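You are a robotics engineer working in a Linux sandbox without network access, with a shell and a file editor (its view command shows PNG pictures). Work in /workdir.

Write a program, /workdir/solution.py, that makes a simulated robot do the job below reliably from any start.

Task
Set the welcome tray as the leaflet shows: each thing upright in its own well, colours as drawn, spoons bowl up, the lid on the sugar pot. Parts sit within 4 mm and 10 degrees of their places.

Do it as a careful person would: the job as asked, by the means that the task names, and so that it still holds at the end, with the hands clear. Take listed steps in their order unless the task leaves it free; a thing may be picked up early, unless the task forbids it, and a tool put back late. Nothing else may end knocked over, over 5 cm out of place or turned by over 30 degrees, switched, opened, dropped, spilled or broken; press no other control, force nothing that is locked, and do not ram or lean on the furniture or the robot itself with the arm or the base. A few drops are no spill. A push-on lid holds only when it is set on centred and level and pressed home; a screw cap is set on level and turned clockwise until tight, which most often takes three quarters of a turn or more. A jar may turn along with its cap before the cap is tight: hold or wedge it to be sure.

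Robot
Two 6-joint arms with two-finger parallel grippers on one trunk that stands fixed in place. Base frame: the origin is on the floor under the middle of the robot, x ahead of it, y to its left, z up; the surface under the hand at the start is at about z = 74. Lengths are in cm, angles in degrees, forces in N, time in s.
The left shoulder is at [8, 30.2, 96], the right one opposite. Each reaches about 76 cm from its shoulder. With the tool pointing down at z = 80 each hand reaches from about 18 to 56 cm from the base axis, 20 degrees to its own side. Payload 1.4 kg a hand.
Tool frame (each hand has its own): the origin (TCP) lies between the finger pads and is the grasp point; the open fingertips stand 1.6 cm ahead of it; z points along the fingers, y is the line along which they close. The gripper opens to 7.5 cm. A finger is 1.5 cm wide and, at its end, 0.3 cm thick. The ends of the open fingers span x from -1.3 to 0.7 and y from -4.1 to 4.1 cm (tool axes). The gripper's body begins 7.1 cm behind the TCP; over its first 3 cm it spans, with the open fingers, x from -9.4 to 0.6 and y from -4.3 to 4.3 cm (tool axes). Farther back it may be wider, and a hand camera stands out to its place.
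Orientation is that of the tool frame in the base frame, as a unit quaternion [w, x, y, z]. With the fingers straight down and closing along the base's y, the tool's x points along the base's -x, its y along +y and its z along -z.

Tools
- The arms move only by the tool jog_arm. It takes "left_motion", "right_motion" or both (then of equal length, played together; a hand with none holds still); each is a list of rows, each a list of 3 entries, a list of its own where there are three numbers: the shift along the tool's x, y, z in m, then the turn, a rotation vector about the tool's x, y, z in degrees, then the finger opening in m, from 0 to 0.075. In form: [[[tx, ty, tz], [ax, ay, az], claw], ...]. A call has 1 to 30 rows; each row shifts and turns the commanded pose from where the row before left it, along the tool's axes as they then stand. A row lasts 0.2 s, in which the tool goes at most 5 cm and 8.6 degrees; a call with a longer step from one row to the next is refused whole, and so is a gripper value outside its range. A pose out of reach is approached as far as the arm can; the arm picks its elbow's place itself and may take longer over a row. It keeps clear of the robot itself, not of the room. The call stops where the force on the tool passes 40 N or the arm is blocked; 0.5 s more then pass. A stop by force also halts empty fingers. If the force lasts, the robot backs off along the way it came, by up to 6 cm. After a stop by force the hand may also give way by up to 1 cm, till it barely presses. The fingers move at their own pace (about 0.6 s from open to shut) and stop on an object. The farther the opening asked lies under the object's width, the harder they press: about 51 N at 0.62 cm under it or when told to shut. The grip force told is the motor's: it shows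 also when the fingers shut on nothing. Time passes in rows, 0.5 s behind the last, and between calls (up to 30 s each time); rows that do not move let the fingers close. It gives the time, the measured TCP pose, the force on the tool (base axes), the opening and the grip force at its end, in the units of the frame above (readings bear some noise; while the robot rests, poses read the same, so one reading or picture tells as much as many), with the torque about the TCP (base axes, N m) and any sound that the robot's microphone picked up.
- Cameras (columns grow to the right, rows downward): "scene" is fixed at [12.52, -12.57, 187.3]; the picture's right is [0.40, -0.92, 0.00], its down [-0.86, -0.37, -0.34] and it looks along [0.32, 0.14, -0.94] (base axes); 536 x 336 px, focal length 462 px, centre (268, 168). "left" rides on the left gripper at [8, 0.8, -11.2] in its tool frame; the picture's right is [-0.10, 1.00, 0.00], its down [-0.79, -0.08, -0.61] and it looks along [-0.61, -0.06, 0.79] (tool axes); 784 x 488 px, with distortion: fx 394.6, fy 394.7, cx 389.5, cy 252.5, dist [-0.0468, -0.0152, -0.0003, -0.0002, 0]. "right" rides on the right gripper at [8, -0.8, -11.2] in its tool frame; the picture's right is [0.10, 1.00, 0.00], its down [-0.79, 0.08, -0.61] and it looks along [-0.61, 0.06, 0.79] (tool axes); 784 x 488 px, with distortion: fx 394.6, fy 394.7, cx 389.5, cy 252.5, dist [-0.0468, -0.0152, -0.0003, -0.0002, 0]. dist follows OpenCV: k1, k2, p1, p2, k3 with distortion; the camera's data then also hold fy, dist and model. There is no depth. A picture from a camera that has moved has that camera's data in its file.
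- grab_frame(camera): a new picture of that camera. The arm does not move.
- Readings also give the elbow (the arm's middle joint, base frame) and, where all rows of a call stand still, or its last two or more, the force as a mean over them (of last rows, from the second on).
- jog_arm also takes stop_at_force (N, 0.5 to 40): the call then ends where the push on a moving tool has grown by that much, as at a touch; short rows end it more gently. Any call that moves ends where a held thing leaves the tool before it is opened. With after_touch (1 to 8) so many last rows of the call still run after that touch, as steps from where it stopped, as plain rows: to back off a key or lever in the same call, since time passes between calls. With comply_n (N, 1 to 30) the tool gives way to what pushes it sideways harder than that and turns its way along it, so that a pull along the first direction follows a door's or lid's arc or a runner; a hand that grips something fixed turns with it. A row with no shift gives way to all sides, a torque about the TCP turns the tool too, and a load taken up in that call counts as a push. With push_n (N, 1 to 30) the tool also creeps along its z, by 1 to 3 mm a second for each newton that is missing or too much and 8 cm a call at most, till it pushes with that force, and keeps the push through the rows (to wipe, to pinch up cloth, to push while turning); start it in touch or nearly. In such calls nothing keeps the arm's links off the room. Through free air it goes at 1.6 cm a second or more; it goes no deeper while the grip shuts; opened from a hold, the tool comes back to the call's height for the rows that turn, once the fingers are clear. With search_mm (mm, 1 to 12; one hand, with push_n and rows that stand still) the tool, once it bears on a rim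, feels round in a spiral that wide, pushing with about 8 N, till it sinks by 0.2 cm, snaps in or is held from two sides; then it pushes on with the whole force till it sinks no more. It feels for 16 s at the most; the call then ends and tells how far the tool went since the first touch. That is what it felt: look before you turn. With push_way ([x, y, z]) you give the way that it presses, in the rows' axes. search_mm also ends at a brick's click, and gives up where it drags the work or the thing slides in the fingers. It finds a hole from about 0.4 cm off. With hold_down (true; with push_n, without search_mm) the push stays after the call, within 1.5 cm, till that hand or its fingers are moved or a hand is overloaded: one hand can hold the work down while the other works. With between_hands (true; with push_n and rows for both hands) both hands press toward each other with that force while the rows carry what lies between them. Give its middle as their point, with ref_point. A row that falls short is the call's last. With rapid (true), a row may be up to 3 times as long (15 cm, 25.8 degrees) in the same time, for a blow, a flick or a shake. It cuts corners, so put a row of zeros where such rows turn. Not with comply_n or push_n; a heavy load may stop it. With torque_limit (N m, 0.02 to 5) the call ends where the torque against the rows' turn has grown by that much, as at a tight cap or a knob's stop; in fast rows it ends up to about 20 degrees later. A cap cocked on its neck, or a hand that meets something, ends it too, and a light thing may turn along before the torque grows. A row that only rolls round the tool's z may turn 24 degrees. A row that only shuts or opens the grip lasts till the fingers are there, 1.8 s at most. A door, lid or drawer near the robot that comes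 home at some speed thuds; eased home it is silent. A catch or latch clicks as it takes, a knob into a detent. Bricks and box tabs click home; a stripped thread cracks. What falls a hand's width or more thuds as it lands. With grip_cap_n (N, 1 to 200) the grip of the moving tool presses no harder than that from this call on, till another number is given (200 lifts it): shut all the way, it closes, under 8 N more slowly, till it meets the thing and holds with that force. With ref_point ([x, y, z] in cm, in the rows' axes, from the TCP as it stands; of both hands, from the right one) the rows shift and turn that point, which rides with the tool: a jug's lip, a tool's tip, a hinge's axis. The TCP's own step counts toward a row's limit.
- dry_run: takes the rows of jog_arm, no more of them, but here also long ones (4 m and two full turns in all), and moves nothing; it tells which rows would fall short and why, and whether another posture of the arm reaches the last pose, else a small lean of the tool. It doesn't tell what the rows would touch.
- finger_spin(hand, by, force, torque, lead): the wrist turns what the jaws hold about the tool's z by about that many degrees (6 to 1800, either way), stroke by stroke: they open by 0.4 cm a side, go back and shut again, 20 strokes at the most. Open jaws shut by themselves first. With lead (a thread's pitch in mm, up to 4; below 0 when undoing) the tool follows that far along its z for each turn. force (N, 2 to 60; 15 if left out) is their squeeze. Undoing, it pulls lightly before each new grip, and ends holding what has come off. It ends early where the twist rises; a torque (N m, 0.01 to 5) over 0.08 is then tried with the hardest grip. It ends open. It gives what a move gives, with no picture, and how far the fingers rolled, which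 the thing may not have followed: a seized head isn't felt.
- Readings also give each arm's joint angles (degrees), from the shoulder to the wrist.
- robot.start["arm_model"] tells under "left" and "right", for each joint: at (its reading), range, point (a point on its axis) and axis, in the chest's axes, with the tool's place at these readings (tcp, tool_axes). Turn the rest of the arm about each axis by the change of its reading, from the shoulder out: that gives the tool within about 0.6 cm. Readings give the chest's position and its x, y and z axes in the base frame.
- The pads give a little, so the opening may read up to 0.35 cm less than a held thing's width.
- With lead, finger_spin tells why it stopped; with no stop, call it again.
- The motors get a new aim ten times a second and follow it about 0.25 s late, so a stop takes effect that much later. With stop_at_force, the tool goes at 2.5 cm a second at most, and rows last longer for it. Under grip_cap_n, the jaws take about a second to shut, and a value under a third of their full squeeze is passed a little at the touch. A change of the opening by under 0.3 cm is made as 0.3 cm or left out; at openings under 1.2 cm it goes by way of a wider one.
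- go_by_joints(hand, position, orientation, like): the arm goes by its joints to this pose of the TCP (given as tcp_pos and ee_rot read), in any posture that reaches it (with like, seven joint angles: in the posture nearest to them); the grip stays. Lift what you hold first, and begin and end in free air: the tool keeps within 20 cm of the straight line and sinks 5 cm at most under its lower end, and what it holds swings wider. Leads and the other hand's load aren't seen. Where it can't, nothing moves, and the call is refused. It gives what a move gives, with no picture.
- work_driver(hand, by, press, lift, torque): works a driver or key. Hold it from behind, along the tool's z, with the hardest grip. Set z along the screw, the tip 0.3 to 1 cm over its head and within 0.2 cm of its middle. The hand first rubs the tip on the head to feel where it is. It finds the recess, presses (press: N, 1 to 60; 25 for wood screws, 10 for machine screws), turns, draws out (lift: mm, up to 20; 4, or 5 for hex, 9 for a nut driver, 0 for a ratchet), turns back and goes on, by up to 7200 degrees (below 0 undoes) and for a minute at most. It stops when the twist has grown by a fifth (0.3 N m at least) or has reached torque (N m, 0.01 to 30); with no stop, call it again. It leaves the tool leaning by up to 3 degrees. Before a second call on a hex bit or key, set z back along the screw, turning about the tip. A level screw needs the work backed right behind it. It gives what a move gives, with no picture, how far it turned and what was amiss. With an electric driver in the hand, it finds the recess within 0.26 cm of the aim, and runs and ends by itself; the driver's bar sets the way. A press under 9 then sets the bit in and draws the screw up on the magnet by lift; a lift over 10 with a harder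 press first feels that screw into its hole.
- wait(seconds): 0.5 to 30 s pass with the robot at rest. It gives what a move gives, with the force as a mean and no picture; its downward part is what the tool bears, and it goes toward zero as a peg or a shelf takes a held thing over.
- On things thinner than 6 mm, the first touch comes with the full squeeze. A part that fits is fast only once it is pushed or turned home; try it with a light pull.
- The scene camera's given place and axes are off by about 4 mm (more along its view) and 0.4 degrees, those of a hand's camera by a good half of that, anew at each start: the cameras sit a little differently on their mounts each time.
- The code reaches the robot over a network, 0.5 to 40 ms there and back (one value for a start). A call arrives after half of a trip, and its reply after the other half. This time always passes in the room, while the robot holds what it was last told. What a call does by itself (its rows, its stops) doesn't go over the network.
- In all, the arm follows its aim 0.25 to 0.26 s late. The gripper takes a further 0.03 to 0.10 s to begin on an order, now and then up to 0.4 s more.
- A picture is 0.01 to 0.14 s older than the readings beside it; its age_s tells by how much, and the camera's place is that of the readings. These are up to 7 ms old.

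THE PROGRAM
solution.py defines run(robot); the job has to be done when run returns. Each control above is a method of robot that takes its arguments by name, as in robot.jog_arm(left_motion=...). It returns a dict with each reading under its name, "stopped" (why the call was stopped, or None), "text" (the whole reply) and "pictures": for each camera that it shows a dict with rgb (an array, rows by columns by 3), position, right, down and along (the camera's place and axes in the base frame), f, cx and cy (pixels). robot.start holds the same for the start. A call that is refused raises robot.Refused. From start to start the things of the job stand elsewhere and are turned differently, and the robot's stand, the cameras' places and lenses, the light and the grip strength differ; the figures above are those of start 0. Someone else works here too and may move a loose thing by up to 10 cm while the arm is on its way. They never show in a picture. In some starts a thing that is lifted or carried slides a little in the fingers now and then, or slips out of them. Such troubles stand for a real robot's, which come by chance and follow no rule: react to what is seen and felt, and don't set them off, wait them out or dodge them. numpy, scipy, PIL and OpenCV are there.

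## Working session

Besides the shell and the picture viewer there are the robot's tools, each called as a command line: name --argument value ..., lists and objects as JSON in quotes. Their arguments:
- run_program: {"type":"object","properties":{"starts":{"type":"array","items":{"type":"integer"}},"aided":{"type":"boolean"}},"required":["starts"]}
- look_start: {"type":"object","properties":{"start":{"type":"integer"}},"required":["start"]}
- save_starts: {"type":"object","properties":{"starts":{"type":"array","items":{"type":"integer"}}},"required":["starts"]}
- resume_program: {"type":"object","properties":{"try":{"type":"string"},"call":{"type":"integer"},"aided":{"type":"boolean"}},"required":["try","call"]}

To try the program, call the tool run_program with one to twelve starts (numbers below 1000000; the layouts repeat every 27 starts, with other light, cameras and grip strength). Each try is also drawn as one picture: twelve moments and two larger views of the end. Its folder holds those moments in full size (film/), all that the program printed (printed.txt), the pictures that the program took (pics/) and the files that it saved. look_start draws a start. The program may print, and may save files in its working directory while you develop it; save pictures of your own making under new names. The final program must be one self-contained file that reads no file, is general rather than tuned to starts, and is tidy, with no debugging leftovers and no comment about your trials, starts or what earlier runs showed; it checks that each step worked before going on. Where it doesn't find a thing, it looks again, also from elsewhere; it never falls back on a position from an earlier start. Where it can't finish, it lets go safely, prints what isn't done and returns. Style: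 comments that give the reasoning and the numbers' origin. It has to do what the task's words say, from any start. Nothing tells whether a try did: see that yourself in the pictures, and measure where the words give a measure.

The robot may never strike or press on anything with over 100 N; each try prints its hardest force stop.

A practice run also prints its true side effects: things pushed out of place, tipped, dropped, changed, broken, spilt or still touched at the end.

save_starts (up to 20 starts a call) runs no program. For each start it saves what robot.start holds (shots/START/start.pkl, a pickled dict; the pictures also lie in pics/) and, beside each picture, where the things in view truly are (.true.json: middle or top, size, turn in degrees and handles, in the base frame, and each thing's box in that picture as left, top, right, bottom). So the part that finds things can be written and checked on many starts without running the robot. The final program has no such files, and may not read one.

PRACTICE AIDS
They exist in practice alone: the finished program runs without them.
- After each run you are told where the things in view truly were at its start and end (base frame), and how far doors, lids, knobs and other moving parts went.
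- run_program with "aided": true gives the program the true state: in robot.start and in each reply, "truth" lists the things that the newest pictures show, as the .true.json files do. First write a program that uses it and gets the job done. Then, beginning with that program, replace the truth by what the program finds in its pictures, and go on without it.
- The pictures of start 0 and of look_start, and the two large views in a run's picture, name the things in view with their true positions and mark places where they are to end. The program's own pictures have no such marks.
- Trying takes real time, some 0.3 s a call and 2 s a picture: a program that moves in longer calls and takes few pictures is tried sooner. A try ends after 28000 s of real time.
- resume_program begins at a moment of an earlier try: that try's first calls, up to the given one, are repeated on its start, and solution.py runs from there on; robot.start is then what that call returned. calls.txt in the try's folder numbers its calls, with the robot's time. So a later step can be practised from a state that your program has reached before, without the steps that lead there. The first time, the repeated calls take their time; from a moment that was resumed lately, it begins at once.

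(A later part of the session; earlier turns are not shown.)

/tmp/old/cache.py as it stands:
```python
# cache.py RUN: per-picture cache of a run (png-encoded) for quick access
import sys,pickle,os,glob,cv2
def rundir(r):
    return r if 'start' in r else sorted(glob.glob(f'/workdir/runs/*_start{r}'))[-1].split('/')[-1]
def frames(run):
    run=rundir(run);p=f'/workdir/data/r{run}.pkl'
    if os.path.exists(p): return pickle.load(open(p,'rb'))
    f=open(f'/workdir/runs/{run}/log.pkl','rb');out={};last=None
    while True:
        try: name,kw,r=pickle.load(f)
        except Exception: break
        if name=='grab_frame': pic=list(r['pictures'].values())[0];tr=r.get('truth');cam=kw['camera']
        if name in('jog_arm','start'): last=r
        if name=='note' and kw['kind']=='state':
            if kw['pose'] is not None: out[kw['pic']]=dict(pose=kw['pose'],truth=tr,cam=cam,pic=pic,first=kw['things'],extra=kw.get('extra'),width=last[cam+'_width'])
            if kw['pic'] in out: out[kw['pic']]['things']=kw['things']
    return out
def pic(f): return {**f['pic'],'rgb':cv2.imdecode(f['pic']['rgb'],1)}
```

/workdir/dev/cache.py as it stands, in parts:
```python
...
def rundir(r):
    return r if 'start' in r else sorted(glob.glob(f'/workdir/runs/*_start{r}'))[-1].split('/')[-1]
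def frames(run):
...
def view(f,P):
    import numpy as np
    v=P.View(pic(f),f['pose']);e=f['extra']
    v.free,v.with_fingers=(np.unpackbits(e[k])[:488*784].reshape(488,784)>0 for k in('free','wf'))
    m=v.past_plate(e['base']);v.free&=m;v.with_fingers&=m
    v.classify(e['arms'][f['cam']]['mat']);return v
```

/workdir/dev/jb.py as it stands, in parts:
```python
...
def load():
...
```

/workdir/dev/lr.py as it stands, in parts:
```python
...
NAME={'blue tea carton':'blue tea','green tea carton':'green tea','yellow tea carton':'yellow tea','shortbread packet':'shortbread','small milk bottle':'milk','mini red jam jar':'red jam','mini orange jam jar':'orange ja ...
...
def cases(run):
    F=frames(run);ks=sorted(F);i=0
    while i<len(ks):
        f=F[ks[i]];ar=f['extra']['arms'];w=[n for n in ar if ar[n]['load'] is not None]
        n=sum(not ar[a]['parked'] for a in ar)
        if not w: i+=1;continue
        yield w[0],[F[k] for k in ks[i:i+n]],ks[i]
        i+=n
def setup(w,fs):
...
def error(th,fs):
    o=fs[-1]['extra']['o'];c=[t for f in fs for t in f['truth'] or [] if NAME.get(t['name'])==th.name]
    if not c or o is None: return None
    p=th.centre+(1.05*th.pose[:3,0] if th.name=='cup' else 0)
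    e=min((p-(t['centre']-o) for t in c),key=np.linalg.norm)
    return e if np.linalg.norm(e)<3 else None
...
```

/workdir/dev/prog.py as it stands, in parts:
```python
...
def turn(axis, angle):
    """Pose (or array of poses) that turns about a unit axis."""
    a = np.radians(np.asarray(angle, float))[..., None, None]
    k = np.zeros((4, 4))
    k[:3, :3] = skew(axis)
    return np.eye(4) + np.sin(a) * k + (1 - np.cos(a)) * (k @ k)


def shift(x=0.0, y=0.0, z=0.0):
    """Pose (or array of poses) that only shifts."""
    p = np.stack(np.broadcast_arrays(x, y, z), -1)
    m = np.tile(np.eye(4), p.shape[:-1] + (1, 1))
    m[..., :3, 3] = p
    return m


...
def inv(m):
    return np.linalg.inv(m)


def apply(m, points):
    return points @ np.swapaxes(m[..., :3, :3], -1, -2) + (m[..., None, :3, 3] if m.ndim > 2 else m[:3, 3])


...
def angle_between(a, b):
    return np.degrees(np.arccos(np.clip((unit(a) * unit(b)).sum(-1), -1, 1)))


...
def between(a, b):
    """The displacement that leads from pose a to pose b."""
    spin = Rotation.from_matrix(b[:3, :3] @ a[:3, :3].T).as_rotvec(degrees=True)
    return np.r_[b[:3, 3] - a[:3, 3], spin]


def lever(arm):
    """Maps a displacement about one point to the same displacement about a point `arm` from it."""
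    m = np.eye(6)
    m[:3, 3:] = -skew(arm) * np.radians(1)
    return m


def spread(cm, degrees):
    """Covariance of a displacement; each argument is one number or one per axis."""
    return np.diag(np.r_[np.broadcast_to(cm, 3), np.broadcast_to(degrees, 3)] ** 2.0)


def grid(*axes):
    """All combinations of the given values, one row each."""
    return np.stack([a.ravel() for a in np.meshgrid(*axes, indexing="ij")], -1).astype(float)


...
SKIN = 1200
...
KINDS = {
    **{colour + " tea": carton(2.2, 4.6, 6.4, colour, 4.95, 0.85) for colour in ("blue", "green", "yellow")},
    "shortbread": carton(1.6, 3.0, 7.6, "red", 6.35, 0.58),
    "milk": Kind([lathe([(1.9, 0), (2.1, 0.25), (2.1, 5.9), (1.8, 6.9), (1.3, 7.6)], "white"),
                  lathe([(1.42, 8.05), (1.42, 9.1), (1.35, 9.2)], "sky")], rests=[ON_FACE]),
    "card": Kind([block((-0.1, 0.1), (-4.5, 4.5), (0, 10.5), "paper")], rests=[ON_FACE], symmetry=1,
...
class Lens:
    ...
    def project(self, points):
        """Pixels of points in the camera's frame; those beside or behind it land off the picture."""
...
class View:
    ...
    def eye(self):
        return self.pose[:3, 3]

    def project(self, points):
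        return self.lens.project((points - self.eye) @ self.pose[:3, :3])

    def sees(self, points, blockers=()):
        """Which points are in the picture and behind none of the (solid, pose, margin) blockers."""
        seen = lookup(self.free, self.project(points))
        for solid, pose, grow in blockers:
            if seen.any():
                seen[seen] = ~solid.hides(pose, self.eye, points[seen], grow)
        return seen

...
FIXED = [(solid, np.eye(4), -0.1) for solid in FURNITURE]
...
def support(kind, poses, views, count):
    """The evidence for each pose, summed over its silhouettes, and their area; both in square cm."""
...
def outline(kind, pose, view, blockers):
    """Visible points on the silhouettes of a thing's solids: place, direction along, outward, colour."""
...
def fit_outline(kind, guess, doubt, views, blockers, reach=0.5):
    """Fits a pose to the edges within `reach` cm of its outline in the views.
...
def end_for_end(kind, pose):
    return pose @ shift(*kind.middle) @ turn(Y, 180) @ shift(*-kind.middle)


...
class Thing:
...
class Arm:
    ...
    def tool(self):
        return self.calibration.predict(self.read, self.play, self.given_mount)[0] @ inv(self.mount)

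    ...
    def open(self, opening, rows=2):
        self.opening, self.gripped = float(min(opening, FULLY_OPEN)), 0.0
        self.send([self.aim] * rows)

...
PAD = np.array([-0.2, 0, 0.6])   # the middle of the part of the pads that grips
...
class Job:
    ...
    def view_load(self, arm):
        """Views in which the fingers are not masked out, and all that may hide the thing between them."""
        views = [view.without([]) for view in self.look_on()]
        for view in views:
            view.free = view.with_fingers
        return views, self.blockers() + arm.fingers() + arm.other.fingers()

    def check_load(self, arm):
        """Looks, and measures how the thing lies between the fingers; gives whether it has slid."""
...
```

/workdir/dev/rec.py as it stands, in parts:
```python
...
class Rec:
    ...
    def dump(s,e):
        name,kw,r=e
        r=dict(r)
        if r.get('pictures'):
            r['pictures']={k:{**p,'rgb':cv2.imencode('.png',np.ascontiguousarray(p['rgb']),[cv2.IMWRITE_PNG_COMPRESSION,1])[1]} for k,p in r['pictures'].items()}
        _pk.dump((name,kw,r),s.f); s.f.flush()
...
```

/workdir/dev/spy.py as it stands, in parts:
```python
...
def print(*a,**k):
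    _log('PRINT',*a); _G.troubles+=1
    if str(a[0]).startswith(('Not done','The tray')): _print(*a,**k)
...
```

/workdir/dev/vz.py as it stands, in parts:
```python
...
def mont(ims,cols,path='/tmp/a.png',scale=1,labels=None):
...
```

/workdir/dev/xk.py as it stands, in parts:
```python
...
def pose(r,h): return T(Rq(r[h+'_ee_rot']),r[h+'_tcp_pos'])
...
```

View /tmp/a.png

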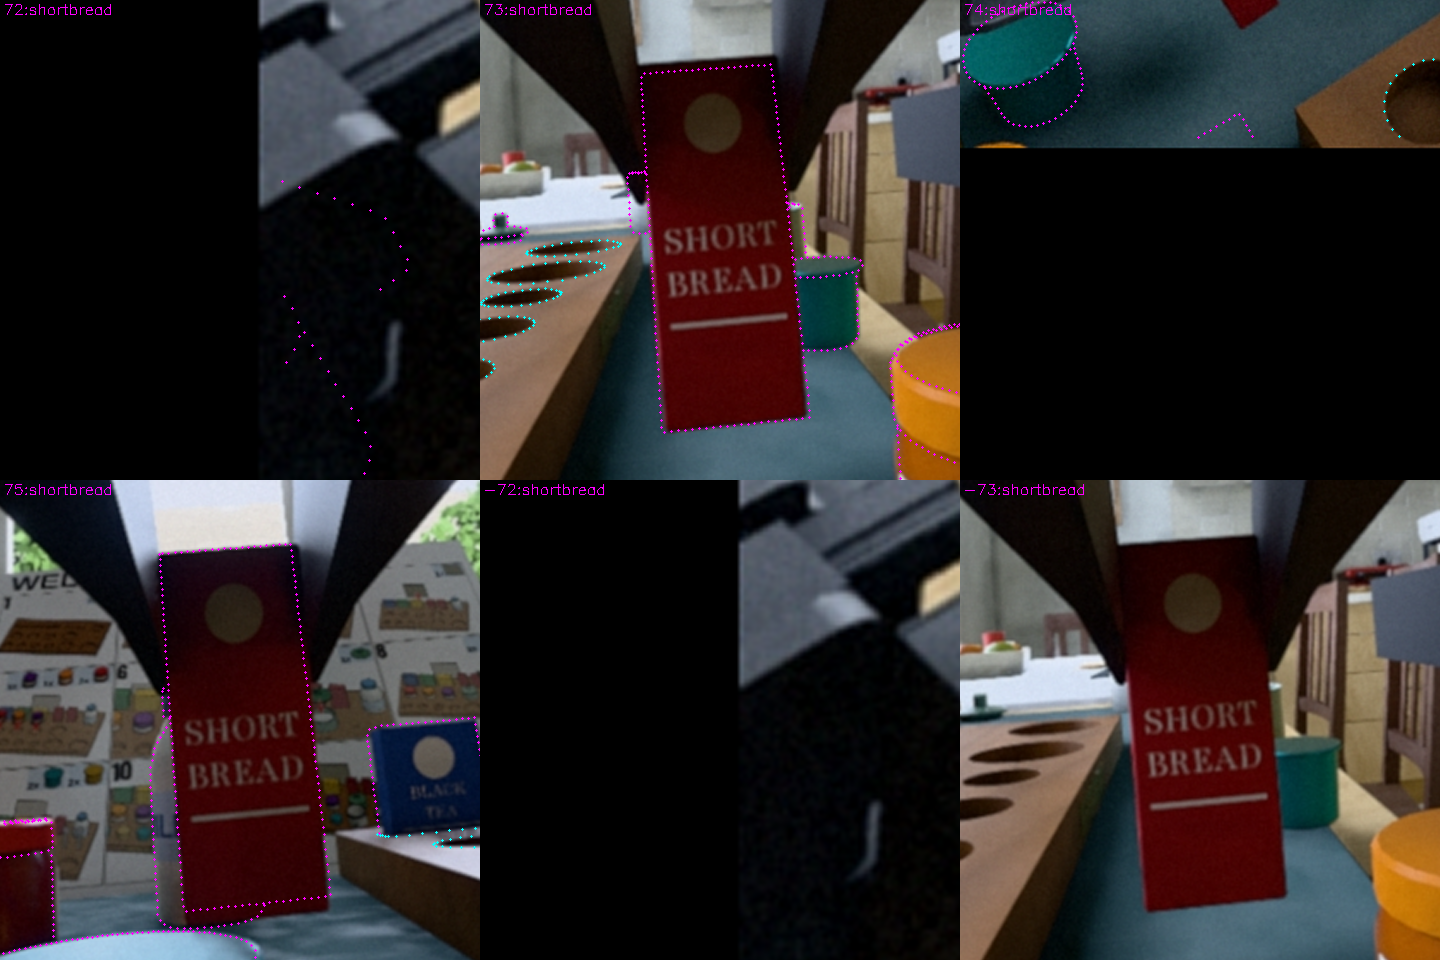

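```bash
cd /workdir/dev; cat lr.py; cat > cl2.py <<'EOF'
# cl2.py RUN first_pics...: replay of check_load, overlays before (cyan) and after (magenta)
import sys,numpy as np,cv2,vz
import prog as P
from lr import *
np.set_printoptions(precision=2,suppress=True,linewidth=200)
run=sys.argv[1];want=[int(a) for a in sys.argv[2:]];ims=[];lab=[]
for w,fs,k in cases(run):
    if k not in want: continue
    J,a=setup(w,fs);b=a.tool@a.hold;r=J.check_load(a);print(k,r,f's{a.load.share:.2f}',P.between(b,a.load.pose),error(a.load,fs))
    V,bl=J.view_load(a)
    for v in V:
        c=a.load.centre;u=v.project(c);n=480;R=1.6*a.load.kind.size*v.lens.focal[0]/((c-v.eye)@v.pose[:3,2]);kk=n/2/R;o=np.array([n/2,n/2])
        im=cv2.warpAffine(v.rgb,np.array([[kk,0,o[0]-kk*u[0]],[0,kk,o[1]-kk*u[1]]]),(n,n),flags=cv2.INTER_CUBIC)
        im=np.clip((im/255.)**.7*255,0,255).astype(np.uint8)
        for pose,col in((b,(0,255,255)),(a.load.pose,(255,0,255))):
            for p in (v.project(P.outline(a.load.kind,pose,v,bl)[0])-u)*kk+o: cv2.circle(im,tuple(int(round(x)) for x in p),1,col,-1)
        ims.append(im[::-1,::-1]);lab.append(str(k))
vz.mont(ims,min(4,len(ims)),labels=lab)
EOF
python cl2.py 1 72 74
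```

```text
# replay of check_load: lr.py RUN... ; prints those with a big error
import sys,time,pickle,numpy as np
import prog as P
from cache import frames,view,rundir
np.set_printoptions(precision=2,suppress=True,linewidth=200)
NAME={'blue tea carton':'blue tea','green tea carton':'green tea','yellow tea carton':'yellow tea','shortbread packet':'shortbread','small milk bottle':'milk','mini red jam jar':'red jam','mini orange jam jar':'orange jam','mini purple jam jar':'purple jam','gold coffee capsule':'gold capsule','teal coffee capsule':'teal capsule','blue rimmed cup':'cup','coffee spoon':'spoon','green sugar pot':'pot','sugar pot lid':'lid','welcome card':'card'}
class A:
    fingers=P.Arm.fingers
def cases(run):
    F=frames(run);ks=sorted(F);i=0
    while i<len(ks):
        f=F[ks[i]];ar=f['extra']['arms'];w=[n for n in ar if ar[n]['load'] is not None]
        n=sum(not ar[a]['parked'] for a in ar)
        if not w: i+=1;continue
        yield w[0],[F[k] for k in ks[i:i+n]],ks[i]
        i+=n
def setup(w,fs):
    e=fs[-1]['extra'];J=P.Job.__new__(P.Job);J.base=e['base'];J.things=[P.Thing(*t) for t in fs[-1]['first']];J.arms=[]
    for n in('right','left'):
        a=A();a.__dict__.update(e['arms'][n]);a.name=n
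        if a.load is not None: a.load=J.things[a.load]
        J.arms.append(a)
    J.arms[0].other,J.arms[1].other=J.arms[::-1]
    V=[view(f,P) for f in fs];J.look_on=lambda:V
    return J,next(a for a in J.arms if a.name==w)
def error(th,fs):
    o=fs[-1]['extra']['o'];c=[t for f in fs for t in f['truth'] or [] if NAME.get(t['name'])==th.name]
    if not c or o is None: return None
    p=th.centre+(1.05*th.pose[:3,0] if th.name=='cup' else 0)
    e=min((p-(t['centre']-o) for t in c),key=np.linalg.norm)
    return e if np.linalg.norm(e)<3 else None
if __name__=='__main__':
    E=[];T=0
    for run in sys.argv[1:]:
        for w,fs,k in cases(run):
            J,a=setup(w,fs);b=a.hold;t=time.process_time();slid=J.check_load(a);T+=time.process_time()-t
            e=error(a.load,fs)
            if e is None: continue
            E.append(e)
            if np.linalg.norm(e)>0.27: print(run,k,a.load.name,len(fs),f's{a.load.share:.2f}',e,'slid' if slid else '')
    E=np.array(E);print(len(E),'rms',np.sqrt((E**2).mean(0)),'cpu',T/len(E))
72 True s0.75 [ 0.03  0.24 -0.02 13.14 -0.33 -0.11] [ 0.04 -0.67 -0.13]
74 False s0.66 [ 0.18 -0.03  0.26 -0.39 -1.07  0.02] [ 0.73 -0.08  0.23]
```

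View /tmp/a.png

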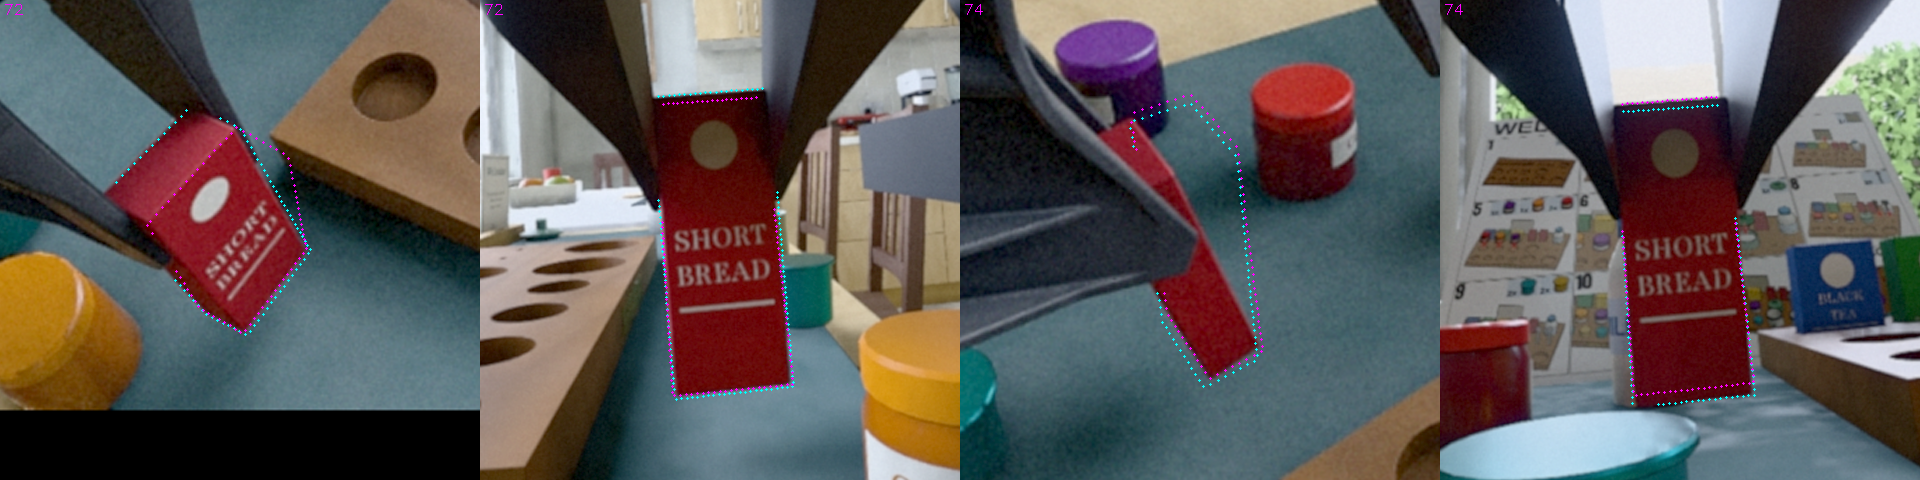

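```bash
cd /workdir/dev; ls -d ../runs/0{3,4}*; cat > cand.py <<'EOF'
# cand.py RUN...: all candidates of check_load with their scores, to data/cand_RUN.pk
import sys,pickle,numpy as np
import prog as P
from prog import *
from lr import cases,setup,NAME
from cache import rundir
def err(kind,name,pose,fs):
    o=fs[-1]['extra']['o'];c=[t for f in fs for t in f['truth'] or [] if NAME.get(t['name'])==name]
    if not c or o is None: return None
    p=apply(pose,kind.middle)+(1.05*pose[:3,0] if name=='cup' else 0)
    t=min(c,key=lambda t:np.linalg.norm(p-(t['centre']-o)))
    return np.linalg.norm(p-(t['centre']-o)),angle_between(pose[:3,2],Z)-t['tilt']
for run in sys.argv[1:]:
    out=[]
    for w,fs,k in cases(run):
        J,arm=setup(w,fs)
        if arm.load.name=='card': continue
        views,blockers=J.view_load(arm);thing,tool,before=arm.load,arm.tool,arm.hold
        if (e:=err(thing.kind,thing.name,tool@before,fs)) is None or e[0]>3: continue
        axes=np.kron(np.eye(2),tool[:3,:3])
        def fit(hold,slide,swivel):
            carry=lever(apply(tool@hold,thing.kind.middle)-apply(tool,PAD))@axes
            doubt=carry@spread((slide,0.05,slide),(1,swivel,1))@carry.T
            pose,_,share=fit_outline(thing.kind,tool@hold,doubt,views,blockers,0.5)
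            per=[tuple(x[0] for x in support(thing.kind,pose[None],[v],SKIN)) for v in views]
            ch=between(shift(*-PAD)@before,shift(*-PAD)@inv(tool)@pose)
            return dict(share=share,per=per,err=err(thing.kind,thing.name,pose,fs),ch=ch)
        def slid(slides,swivels):
            x,z,swivel=grid(slides,slides,swivels).T
            return shift(PAD[0]+x,0,PAD[2]+z)@turn(Y,swivel)@shift(*-PAD)@before
        A=[fit(before@shift(z=up),*((0.2,3) if len(views)>1 else (0.04,0.5))) for up in (0,0.4,-0.4)];B=[]
        if A[0]['share']<0.9:
            holds=slid(np.arange(-1.5,1.6,0.5),np.arange(-42,43,7))
            likeliest=holds[np.argsort(-support(thing.kind,tool@holds,views,200)[0])[:4]]
            B=[fit(s,0.4,6) for s in [before,*likeliest]+[end_for_end(thing.kind,before)]*('capsule' in thing.name)]
        out.append(dict(run=rundir(run),k=k,name=thing.name,n=len(views),A=A,B=B,e0=e))
    pickle.dump(out,open(f'/workdir/data/cand_{rundir(run)}.pk','wb'));print(run,len(out),flush=True)
EOF
export OMP_NUM_THREADS=1
(timeout 570 python cand.py 041_start26 041_start1 041_start3 041_start4 038_start15 033_start0 033_start12 > /tmp/c1.txt 2>&1 &); timeout 570 python cand.py 040_start18 040_start7 040_start13 040_start19 038_start17 033_start14; sleep 20; cat /tmp/c1.txt
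```

```text
../runs/030_start8
../runs/031_start8
../runs/032_start8
../runs/033_start0
../runs/033_start12
../runs/033_start14
../runs/033_start26
../runs/034_start15
../runs/034_start17
../runs/034_start18
../runs/034_start7
../runs/035_start12
../runs/035_start17
../runs/035_start24
../runs/035_start7
../runs/036_start17
../runs/037_start21
../runs/037_start24
../runs/037_start9
../runs/038_start15
../runs/038_start17
../runs/038_start18
../runs/038_start7
../runs/039_start7
../runs/040_start13
../runs/040_start18
../runs/040_start19
../runs/040_start7
../runs/041_start1
../runs/041_start26
../runs/041_start3
../runs/041_start4
040_start18 37
040_start7 37
040_start13 35
040_start19 41
038_start17 39
033_start14 36
041_start26 43
041_start1 38
041_start3 33
041_start4 41
038_start15 42
033_start0 36
```

```bash
cd /workdir/dev; cat > cand2.py <<'EOF'
import pickle,glob,numpy as np
np.set_printoptions(precision=2,suppress=True,linewidth=200)
C=[c for f in sorted(glob.glob('/workdir/data/cand_*.pk')) for c in pickle.load(open(f,'rb'))]
def col(c,x):
    ref=np.max([[p[1] for p in y['per']] for y in c['A']+c['B']],0)
    return np.mean([p[0]/(r+4) for p,r in zip(x['per'],ref)])
def col2(c,x): return sum(p[0] for p in x['per'])/(sum(p[1] for p in x['per'])+4)
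def rule(c,k=0,kA=0,bar=0.3,f=col2,th=0.8):
    A=max(c['A'],key=lambda x:x['share']+0.15*(x is c['A'][0])+kA*f(c,x))
    if A['share']<th and c['B']:
        B=max(c['B'],key=lambda x:x['share']+k*f(c,x))
        if B['share']+k*f(c,B)>A['share']+k*f(c,A)+bar/c['n'] and B['share']>0.5: A=B
    return A
def bad(x): return x['err'] is None or x['err'][0]>0.35 or abs(x['err'][1])>6
if __name__=='__main__':
    for f in(col2,col):
      for k,kA,bar in((0,0,.3),(.5,0,.3),(1,0,.3),(1,1,.3),(1,1,.2),(2,2,.3),(2,2,.2),(2,2,.4),(3,3,.3),(3,3,.5)):
        R=[rule(c,k,kA,bar,f) for c in C];e=np.array([r['err'] for r in R if r['err']])
        print(f.__name__,k,kA,bar,'bad',sum(map(bad,R)),'of',len(R),'rms',np.sqrt((np.minimum(e[:,0],1)**2).mean()).round(3))
    for c in C:
        r=rule(c);r2=rule(c,1,1,.3)
        if bad(r) or bad(r2) or not any(r is a for a in c['A']):
            print(c['run'],c['k'],c['name'],c['n'],'e0',np.array(c['e0']),' | '.join(('*' if x is r else '')+('+' if x is r2 else '')+f"s{x['share']:.2f} c{col2(c,x):.2f} e{x['err'][0]:.2f},{x['err'][1]:.0f}" for x in [c['A'][0]]+[x for x in c['A'][1:]+c['B'] if x is r or x is r2 or x is min(c['A']+c['B'],key=lambda x:x['err'][0]+abs(x['err'][1])/20)]))
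EOF
python cand2.py
```

```text
col2 0 0 0.3 bad 38 of 510 rms 0.183
col2 0.5 0 0.3 bad 36 of 510 rms 0.181
col2 1 0 0.3 bad 38 of 510 rms 0.193
col2 1 1 0.3 bad 39 of 510 rms 0.194
col2 1 1 0.2 bad 41 of 510 rms 0.203
col2 2 2 0.3 bad 42 of 510 rms 0.207
col2 2 2 0.2 bad 45 of 510 rms 0.212
col2 2 2 0.4 bad 39 of 510 rms 0.202
col2 3 3 0.3 bad 49 of 510 rms 0.226
col2 3 3 0.5 bad 46 of 510 rms 0.22
col 0 0 0.3 bad 38 of 510 rms 0.183
col 0.5 0 0.3 bad 36 of 510 rms 0.181
col 1 0 0.3 bad 36 of 510 rms 0.183
col 1 1 0.3 bad 37 of 510 rms 0.184
col 1 1 0.2 bad 38 of 510 rms 0.194
col 2 2 0.3 bad 40 of 510 rms 0.209
col 2 2 0.2 bad 44 of 510 rms 0.219
col 2 2 0.4 bad 37 of 510 rms 0.194
col 3 3 0.3 bad 43 of 510 rms 0.22
col 3 3 0.5 bad 41 of 510 rms 0.212
033_start0 45 yellow tea 2 e0 [0.3  0.12] s0.67 c0.83 e0.06,1 | *+s0.83 c0.83 e0.04,2 | s0.73 c0.83 e0.07,0
033_start0 81 shortbread 2 e0 [ 0.2  -0.58] s0.55 c0.50 e0.12,-1 | *+s0.77 c0.50 e0.07,-1
033_start12 53 yellow tea 2 e0 [ 0.53 -0.66] *+s0.70 c0.57 e0.37,1 | s0.75 c0.54 e0.14,1
033_start12 115 orange jam 2 e0 [ 0.25 -2.87] *s0.70 c-0.12 e0.11,-1 | s0.66 c-0.12 e0.10,-1 | +s0.53 c0.26 e1.81,34
033_start12 121 purple jam 2 e0 [ 0.29 89.84] *+s0.44 c-0.09 e0.31,90 | s0.45 c0.06 e1.26,57
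033_start12 212 teal capsule 2 e0 [   0.28 -169.49] *s0.52 c0.23 e0.22,-168 | +s0.66 c0.39 e0.12,4
033_start12 214 teal capsule 2 e0 [   0.25 -158.87] *+s0.54 c0.26 e0.23,-160 | s0.57 c0.33 e0.14,18
033_start12 216 teal capsule 2 e0 [   0.35 -146.36] *+s0.53 c0.29 e0.31,-147 | s0.48 c0.29 e0.33,31
033_start12 218 teal capsule 2 e0 [   0.37 -141.  ] *+s0.44 c0.37 e0.32,-141 | s0.50 c0.36 e0.26,36
033_start12 220 teal capsule 2 e0 [   0.28 -138.68] *+s0.41 c0.40 e0.29,-139 | s0.50 c0.40 e0.10,39
033_start12 222 teal capsule 2 e0 [   0.27 -136.32] s0.32 c0.28 e0.22,-136 | +s0.62 c0.46 e0.54,-117 | *s0.64 c0.43 e0.50,-106 | s0.35 c0.25 e0.31,41
033_start12 224 teal capsule 2 e0 [ 0.4  -0.01] *+s0.66 c0.57 e0.40,-2 | s0.63 c0.56 e0.39,-1
033_start14 55 yellow tea 2 e0 [0.11 0.26] s0.69 c0.41 e0.10,0 | *+s0.84 c0.52 e0.66,1
033_start14 208 cup 2 e0 [ 0.13 -0.78] *s0.59 c0.40 e0.11,-0 | +s0.59 c0.60 e2.00,19
038_start15 121 orange jam 2 e0 [ 0.09 -0.76] *s0.76 c-0.21 e0.08,-0 | +s0.55 c0.32 e1.77,37
038_start15 234 cup 2 e0 [  1.11 -20.82] *+s0.35 c0.25 e1.02,-20 | s0.28 c0.40 e0.45,1
038_start15 236 cup 2 e0 [  1.12 -19.29] *+s0.37 c0.26 e1.07,-20 | s0.33 c0.44 e0.15,-3
038_start15 238 cup 2 e0 [  1.04 -19.41] *+s0.36 c0.23 e0.97,-20 | s0.36 c0.40 e0.16,-3
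038_start15 240 cup 2 e0 [  1.01 -19.85] *+s0.35 c0.27 e0.98,-19 | s0.31 c0.43 e0.23,2
038_start15 242 cup 2 e0 [  0.93 -18.62] *+s0.39 c0.28 e0.85,-18 | s0.28 c0.45 e0.23,4
038_start15 244 cup 2 e0 [  0.8  -16.23] *+s0.43 c0.30 e0.71,-16 | s0.31 c0.41 e0.22,6
038_start17 29 blue tea 2 e0 [ 0.3  -0.57] *+s0.75 c0.25 e0.37,-1 | s0.73 c0.25 e0.36,-0
038_start17 79 shortbread 2 e0 [0.12 0.12] s0.55 c0.20 e0.17,2 | *+s0.71 c0.21 e0.48,1
038_start17 81 shortbread 2 e0 [0.4  0.61] s0.48 c0.42 e0.40,0 | s0.73 c0.42 e0.14,0 | *+s0.79 c0.43 e0.87,0
040_start13 89 shortbread 2 e0 [ 0.11 -0.9 ] s0.60 c0.57 e0.13,-1 | *+s0.80 c0.60 e0.48,-1 | s0.62 c0.57 e0.13,-1
040_start19 47 blue tea 2 e0 [0.32 0.08] *+s0.93 c0.43 e0.38,1 | s0.92 c0.43 e0.37,1
040_start19 49 blue tea 2 e0 [ 0.41 -1.5 ] *+s0.91 c0.55 e0.39,-2 | s0.89 c0.55 e0.38,-2
040_start19 51 blue tea 2 e0 [ 0.4  -2.01] *+s0.91 c0.50 e0.40,-2 | s0.91 c0.50 e0.40,-2
040_start19 53 blue tea 2 e0 [ 0.4  -1.21] *+s0.89 c0.49 e0.40,-1 | s0.89 c0.50 e0.40,-1
040_start19 57 blue tea 2 e0 [ 0.26 -1.18] s0.59 c0.73 e0.26,-1 | s0.67 c0.77 e0.18,-0 | *+s0.80 c0.80 e0.13,3
040_start19 71 green tea 2 e0 [0.43 0.61] *+s0.64 c0.36 e0.38,1
040_start7 159 gold capsule 2 e0 [0.09 0.17] s0.56 c0.71 e0.06,1 | s0.56 c0.71 e0.07,0 | *+s0.80 c0.68 e0.29,14
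040_start7 161 gold capsule 2 e0 [  0.3  -13.78] *+s0.69 c0.20 e0.31,-12 | s0.64 c0.13 e0.22,-1
040_start7 163 gold capsule 2 e0 [  0.23 -10.82] *+s0.61 c0.22 e0.23,-9 | s0.76 c0.18 e0.07,0
040_start7 183 teal capsule 2 e0 [0.08 0.39] *s0.82 c0.03 e0.06,1 | +s0.88 c0.16 e0.42,2
041_start1 72 shortbread 2 e0 [ 0.06 -0.49] +s0.59 c0.68 e0.10,1 | *s0.75 c0.66 e0.69,12
041_start1 74 shortbread 2 e0 [  0.62 -11.3 ] s0.49 c0.04 e0.64,-12 | *s0.66 c-0.00 e0.77,-12 | +s0.66 c0.28 e0.05,0
041_start1 84 shortbread 2 e0 [   0.3 -179.7] *+s0.69 c0.26 e0.33,-179
041_start1 90 shortbread 2 e0 [   0.05 -178.34] *+s0.80 c0.45 e0.04,-179 | s0.56 c0.48 e2.02,-137
041_start1 92 shortbread 2 e0 [   0.05 -178.63] *+s0.72 c0.62 e0.05,-179 | s0.60 c0.56 e1.78,43
041_start4 107 purple jam 2 e0 [0.53 0.33] *+s0.50 c0.17 e0.39,1 | s0.52 c0.24 e0.17,2
041_start4 170 gold capsule 2 e0 [ 0.28 -8.82] *+s0.71 c0.59 e0.27,-9 | s0.75 c0.61 e0.10,-4
041_start4 172 gold capsule 2 e0 [  0.41 -15.88] *+s0.73 c0.57 e0.32,-15 | s0.70 c0.57 e0.25,-11
041_start4 174 gold capsule 2 e0 [  0.41 -14.46] *+s0.75 c0.51 e0.33,-16 | s0.76 c0.50 e0.23,-10
041_start4 176 gold capsule 2 e0 [  0.3  -14.12] *+s1.00 c0.52 e0.29,-14
041_start4 178 gold capsule 2 e0 [  0.41 -14.86] s0.46 c0.66 e0.29,-15 | *+s0.77 c0.71 e0.11,-3
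041_start4 192 gold capsule 2 e0 [0.17 0.32] +s0.59 c0.66 e0.15,2 | s0.52 c0.67 e0.12,2 | *s0.77 c0.59 e0.16,4
```

```bash
cd /workdir/dev; sed -n 1,251p ../src/30_camera.py | grep -n "def \|class " ; grep -n "def edges" -A42 ../src/30_camera.py; grep -n "def sees" -A12 ../src/30_camera.py; grep -n "class Solid" -A62 ../src/20_world.py ../src/10_geometry.py | cut -d- -f3- | head -90
```

```text
5:def camera_pose(picture):
11:class Lens:
12:    def __init__(self, picture):
18:    def rays(self, stride):
27:    def project(self, points):
38:    def free_mask(self, mount=None, width=None, margin=4):
50:def lookup(image, pixels):
57:def sample(image, pixels):
62:class View:
65:    def __init__(self, picture, pose):
74:    def eye(self):
77:    def project(self, points):
80:    def sees(self, points, blockers=()):
88:    def classify(self, mat_rgb):
111:    def beside(self, bodies):
122:    def past_plate(self, base):
128:    def without(self, blockers):
135:    def evidence(self, colours, pixels):
138:    def edges(self, points, along, outward, span, strength):
164:    def linearise(self, points, centre, found, across):
171:def robust(miss, weight, span):
180:def narrowing(span):
188:def align(view, guess, doubt, blockers, tries=1):
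229:def find_tray(picture):
138:    def edges(self, points, along, outward, span, strength):
139-        """Looks for an edge within `span` pixels across each point of an outline.
140-
141-        strength(change, spots) rates the relative change of colour, going inward, at each spot.
142-        Gives each edge's pixel, its direction across, and a weight that is 0 where there is none.
143-        """
144-        pixels = self.project(points)
145-        tangent = unit(self.project(points + 0.01 * along) - pixels)
146-        across = np.c_[-tangent[:, 1], tangent[:, 0]]
147-        across *= np.sign(((self.project(points + 0.01 * outward) - pixels) * across).sum(1))[:, None]
148-        pitch = 0.5 if span < 8 else 1.0
149-        steps = np.arange(-span - 2 * pitch, span + 2.1 * pitch, pitch)
150-        spots = pixels[:, None] + steps[:, None] * across[:, None]
151-        colour = sum(sample(self.rgb, spots + k * tangent[:, None]).astype(np.float32) for k in (-1.5, 0, 1.5)) / 3
152-        # 10 grey levels keep the grain of dark parts from counting as a large relative change.
153-        change = (colour[:, :-2] - colour[:, 2:]) / (2 * pitch) / (colour.mean(1, keepdims=True) + 10)
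154-        rating, steps = strength(change, spots[:, 1:-1], across), steps[1:-1]
155-        rating = rating * lookup(self.free, spots[:, 1:-1])
156-        peak = (rating[:, 1:-1] >= rating[:, :-2]) & (rating[:, 1:-1] >= rating[:, 2:])
157-        k = np.argmax(rating[:, 1:-1] * peak * np.exp(-0.5 * (steps[1:-1] / span) ** 2), 1) + 1
158-        rows = np.arange(len(k))
159-        before, best, after = rating[rows, k - 1], rating[rows, k], rating[rows, k + 1]
160-        offset = steps[k] + pitch * np.clip(0.5 * (before - after) / np.minimum(before - 2 * best + after, -1e-6), -1, 1)
161-        weight = np.clip((best - 0.025) / 0.08, 0, 1) * peak[rows, k - 1]
162-        return pixels + offset[:, None] * across, across, weight
163-
164-    def linearise(self, points, centre, found, across):
165-        """How far the points project from the edges found, and how that changes if they move together."""
166-        pixels = self.project(points)
167-        slope = np.stack([((self.project(points + 0.001 * axis) - pixels) * across).sum(1) for axis in (X, Y, Z)], 1) * 1000
168-        return ((pixels - found) * across).sum(1), np.c_[slope, np.cross(points - centre, slope) * np.radians(1)]
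169-
170-
171-def robust(miss, weight, span):
172-    """Weights (1 / pixel squared) that fade for edges far off.
173-
174-    Neighbouring points err together, so each counts as a third of a measurement.
175-    """
176-    sigma = max(span / 3.5, 0.6)
177-    return weight / (1 + (miss / sigma) ** 2) ** 2 / sigma ** 2 / 3
178-
179-
180-def narrowing(span):
80:    def sees(self, points, blockers=()):
81-        """Which points are in the picture and behind none of the (solid, pose, margin) blockers."""
82-        seen = lookup(self.free, self.project(points))
83-        for solid, pose, grow in blockers:
84-            if seen.any():
85-                seen[seen] = ~solid.hides(pose, self.eye, points[seen], grow)
86-        return seen
87-
88-    def classify(self, mat_rgb):
89-        """Codes each pixel by its colour and the ground behind it.
90-
91-        The colours are balanced on the mat; `mat_rgb` is how that looked in the camera's last
92-        picture, and how it looks now is given back.
../src/10_geometry.py:99:class Solid:
    """A convex body, given by its corners."""

    def __init__(self, corners, colour=None):
        self.corners = np.asarray(corners, float)
        self.hull = ConvexHull(self.corners)
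        self.planes = np.unique(self.hull.equations.round(5), axis=0)
        self.colour = colour

    def depth(self, points):
        """How far points lie inside; outside, it is no less than minus their distance."""
        return -(points @ self.planes[:, :3].T + self.planes[:, 3]).max(-1)

    def hides(self, pose, eye, points, grow=0.0):
        """Which points lie behind this body, seen from the eye."""
        back = inv(pose)
        eye, rays = apply(back, eye), (points - eye) @ back[:3, :3].T
        slope = rays @ self.planes[:, :3].T
        room = grow - self.planes[:, :3] @ eye - self.planes[:, 3]
        with np.errstate(divide="ignore", invalid="ignore"):
            reach = room / slope
        enter = np.where(slope < 0, reach, 0).max(1)
        leave = np.where(slope >= 0, reach, 1).min(1)
        return (enter < leave) & (enter < 1)


def block(x, y, z, colour=None):
    return Solid(grid(x, y, z), colour)


def lathe(profile, colour=None):
    """A round body from (radius, height) pairs; 32 sides stay within 0.15 mm of a circle."""
    a = np.linspace(0, 2 * np.pi, 32, endpoint=False)
    return Solid(np.vstack([np.c_[r * np.cos(a), r * np.sin(a), np.full(32, z)] for r, z in profile]), colour)


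# -------------------------------------------------------------------------------- kinematics
# Link lengths and ranges are those of robot.start["arm_model"].  The joints are counted here
# the same way for both arms: swing (to the left), shoulder, elbow, wrist pitch, wrist side
# swing (to the left) and roll; with all of them at zero the tool points straight ahead.

SIDE = {"left": 1, "right": -1}
UPPER_ARM, FOREARM, ELBOW_OFFSET, WRIST, HAND, CRANK = 26.4, 24.5, 6.0, 7.4, 16.63, 4.4
REACH = UPPER_ARM + np.hypot(FOREARM, ELBOW_OFFSET)
# The elbow is kept 21 degrees from straight (which is at -76): there a few millimetres of
# reach make several degrees, also at the wrist, which therefore keeps 3 degrees from its stop.
JOINT_LOW = np.array([-125.0, -85, -55, -88, -85, -118])
JOINT_HIGH = np.array([125.0, 116, 84, 85, 85, 118])
TOOL_AT_ZERO = shift(HAND, 0, -CRANK) @ turn(Y, 90)


def forward(q):
    """Frames of the six joints and the tool, in the frame of the arm's foot."""
    q = np.moveaxis(np.asarray(q, float), -1, 0)
    frames = [turn(Z, q[0])]
    for offset, axis, angle in (((2, 0, 0), Y, q[1]), ((0, 0, UPPER_ARM), Y, q[2]),
                                ((FOREARM, 0, ELBOW_OFFSET), Y, q[3]), ((WRIST, 0, 0), Z, q[4]),
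                                ((0, 0, 0), X, q[5])):
        frames.append(frames[-1] @ shift(*offset) @ turn(axis, angle))
    return frames + [frames[-1] @ TOOL_AT_ZERO]


def bend_arm(out, up):
```

```bash
cd /workdir/dev; cat > dots.py <<'EOF'
# rectified faces of cartons, averaged
import sys,numpy as np,cv2,vz,pickle
import prog as P
from prog import *
from cache import frames,view
acc={}
for run in sys.argv[1:]:
    F=frames(run)
    for k,f in F.items():
        if any(a['load'] is not None for a in f['extra']['arms'].values()) or k%3: continue
        T=[Thing(*t) for t in f['things']];v=None
        for t in T:
            if t.kind.symmetry!=2 or t.seat or t.pose[2,2]<.99: continue
            eye=f['pose'][:3,3];s=np.sign((eye-t.centre)@t.pose[:3,0])
            if angle_between(s*t.pose[:3,0],eye-t.centre)>62 or np.linalg.norm(eye-t.centre)>33: continue
            v=v or view(f,P);d,w,h=t.kind.hull.corners.max(0)
            bl=FIXED+[b for o in T if o is not t for b in o.blockers()]
            if not v.sees(apply(t.pose,grid([s*d*1.1],[-w,w],[.3,h])),bl).all(): continue
            pose,_,share=fit_outline(t.kind,t.pose,spread((.2,.2,.03),(.3,.3,3)),[v],bl,.4)
            if share<.85: continue
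            pts=grid([s*d],np.arange(-2.6,2.6,.02)*s,np.arange(8,-.4,-.02));px=v.project(apply(pose,pts)).astype(np.float32).reshape(260,420,2).transpose(1,0,2)
            acc.setdefault(t.name,[]).append(cv2.remap(v.rgb,px[...,0].copy(),px[...,1].copy(),cv2.INTER_LINEAR))
ims=[]
for n,L in acc.items():
    m=np.mean(L,0);p=m.min(-1);d,w,h=KINDS[n].hull.corners.max(0);z0=h-1.35
    ys,zs=np.meshgrid(np.arange(-2.6,2.6,.02),np.arange(8,-.4,-.02));rr=np.hypot(ys,zs-z0);R=.85 if 'tea' in n else .58
    lo,hi=np.median(p[(rr>R*1.25)&(rr<R*1.45)]),np.median(p[rr<R*.5]);mask=(p>(lo+hi)/2)&(rr<R*1.35)
    print(n,len(L),'z',zs[mask].mean().round(3),'y',ys[mask].mean().round(3),'r',np.sqrt(mask.sum()*.0004/np.pi).round(3),'sd',(2*zs[mask].std()).round(3),(2*ys[mask].std()).round(3));ims.append(np.clip(m*1.4,0,255).astype(np.uint8))
vz.mont(ims,4,labels=list(acc))
EOF
OMP_NUM_THREADS=1 python dots.py 041_start26 041_start1 041_start3 041_start4 040_start18 040_start7 040_start13 040_start19
```

```text
yellow tea 2 z 4.854 y 0.016 r 0.937 sd 0.937 0.936
shortbread 5 z 6.234 y -0.008 r 0.62 sd 0.633 0.607
blue tea 2 z 4.843 y 0.003 r 0.944 sd 0.942 0.945
```

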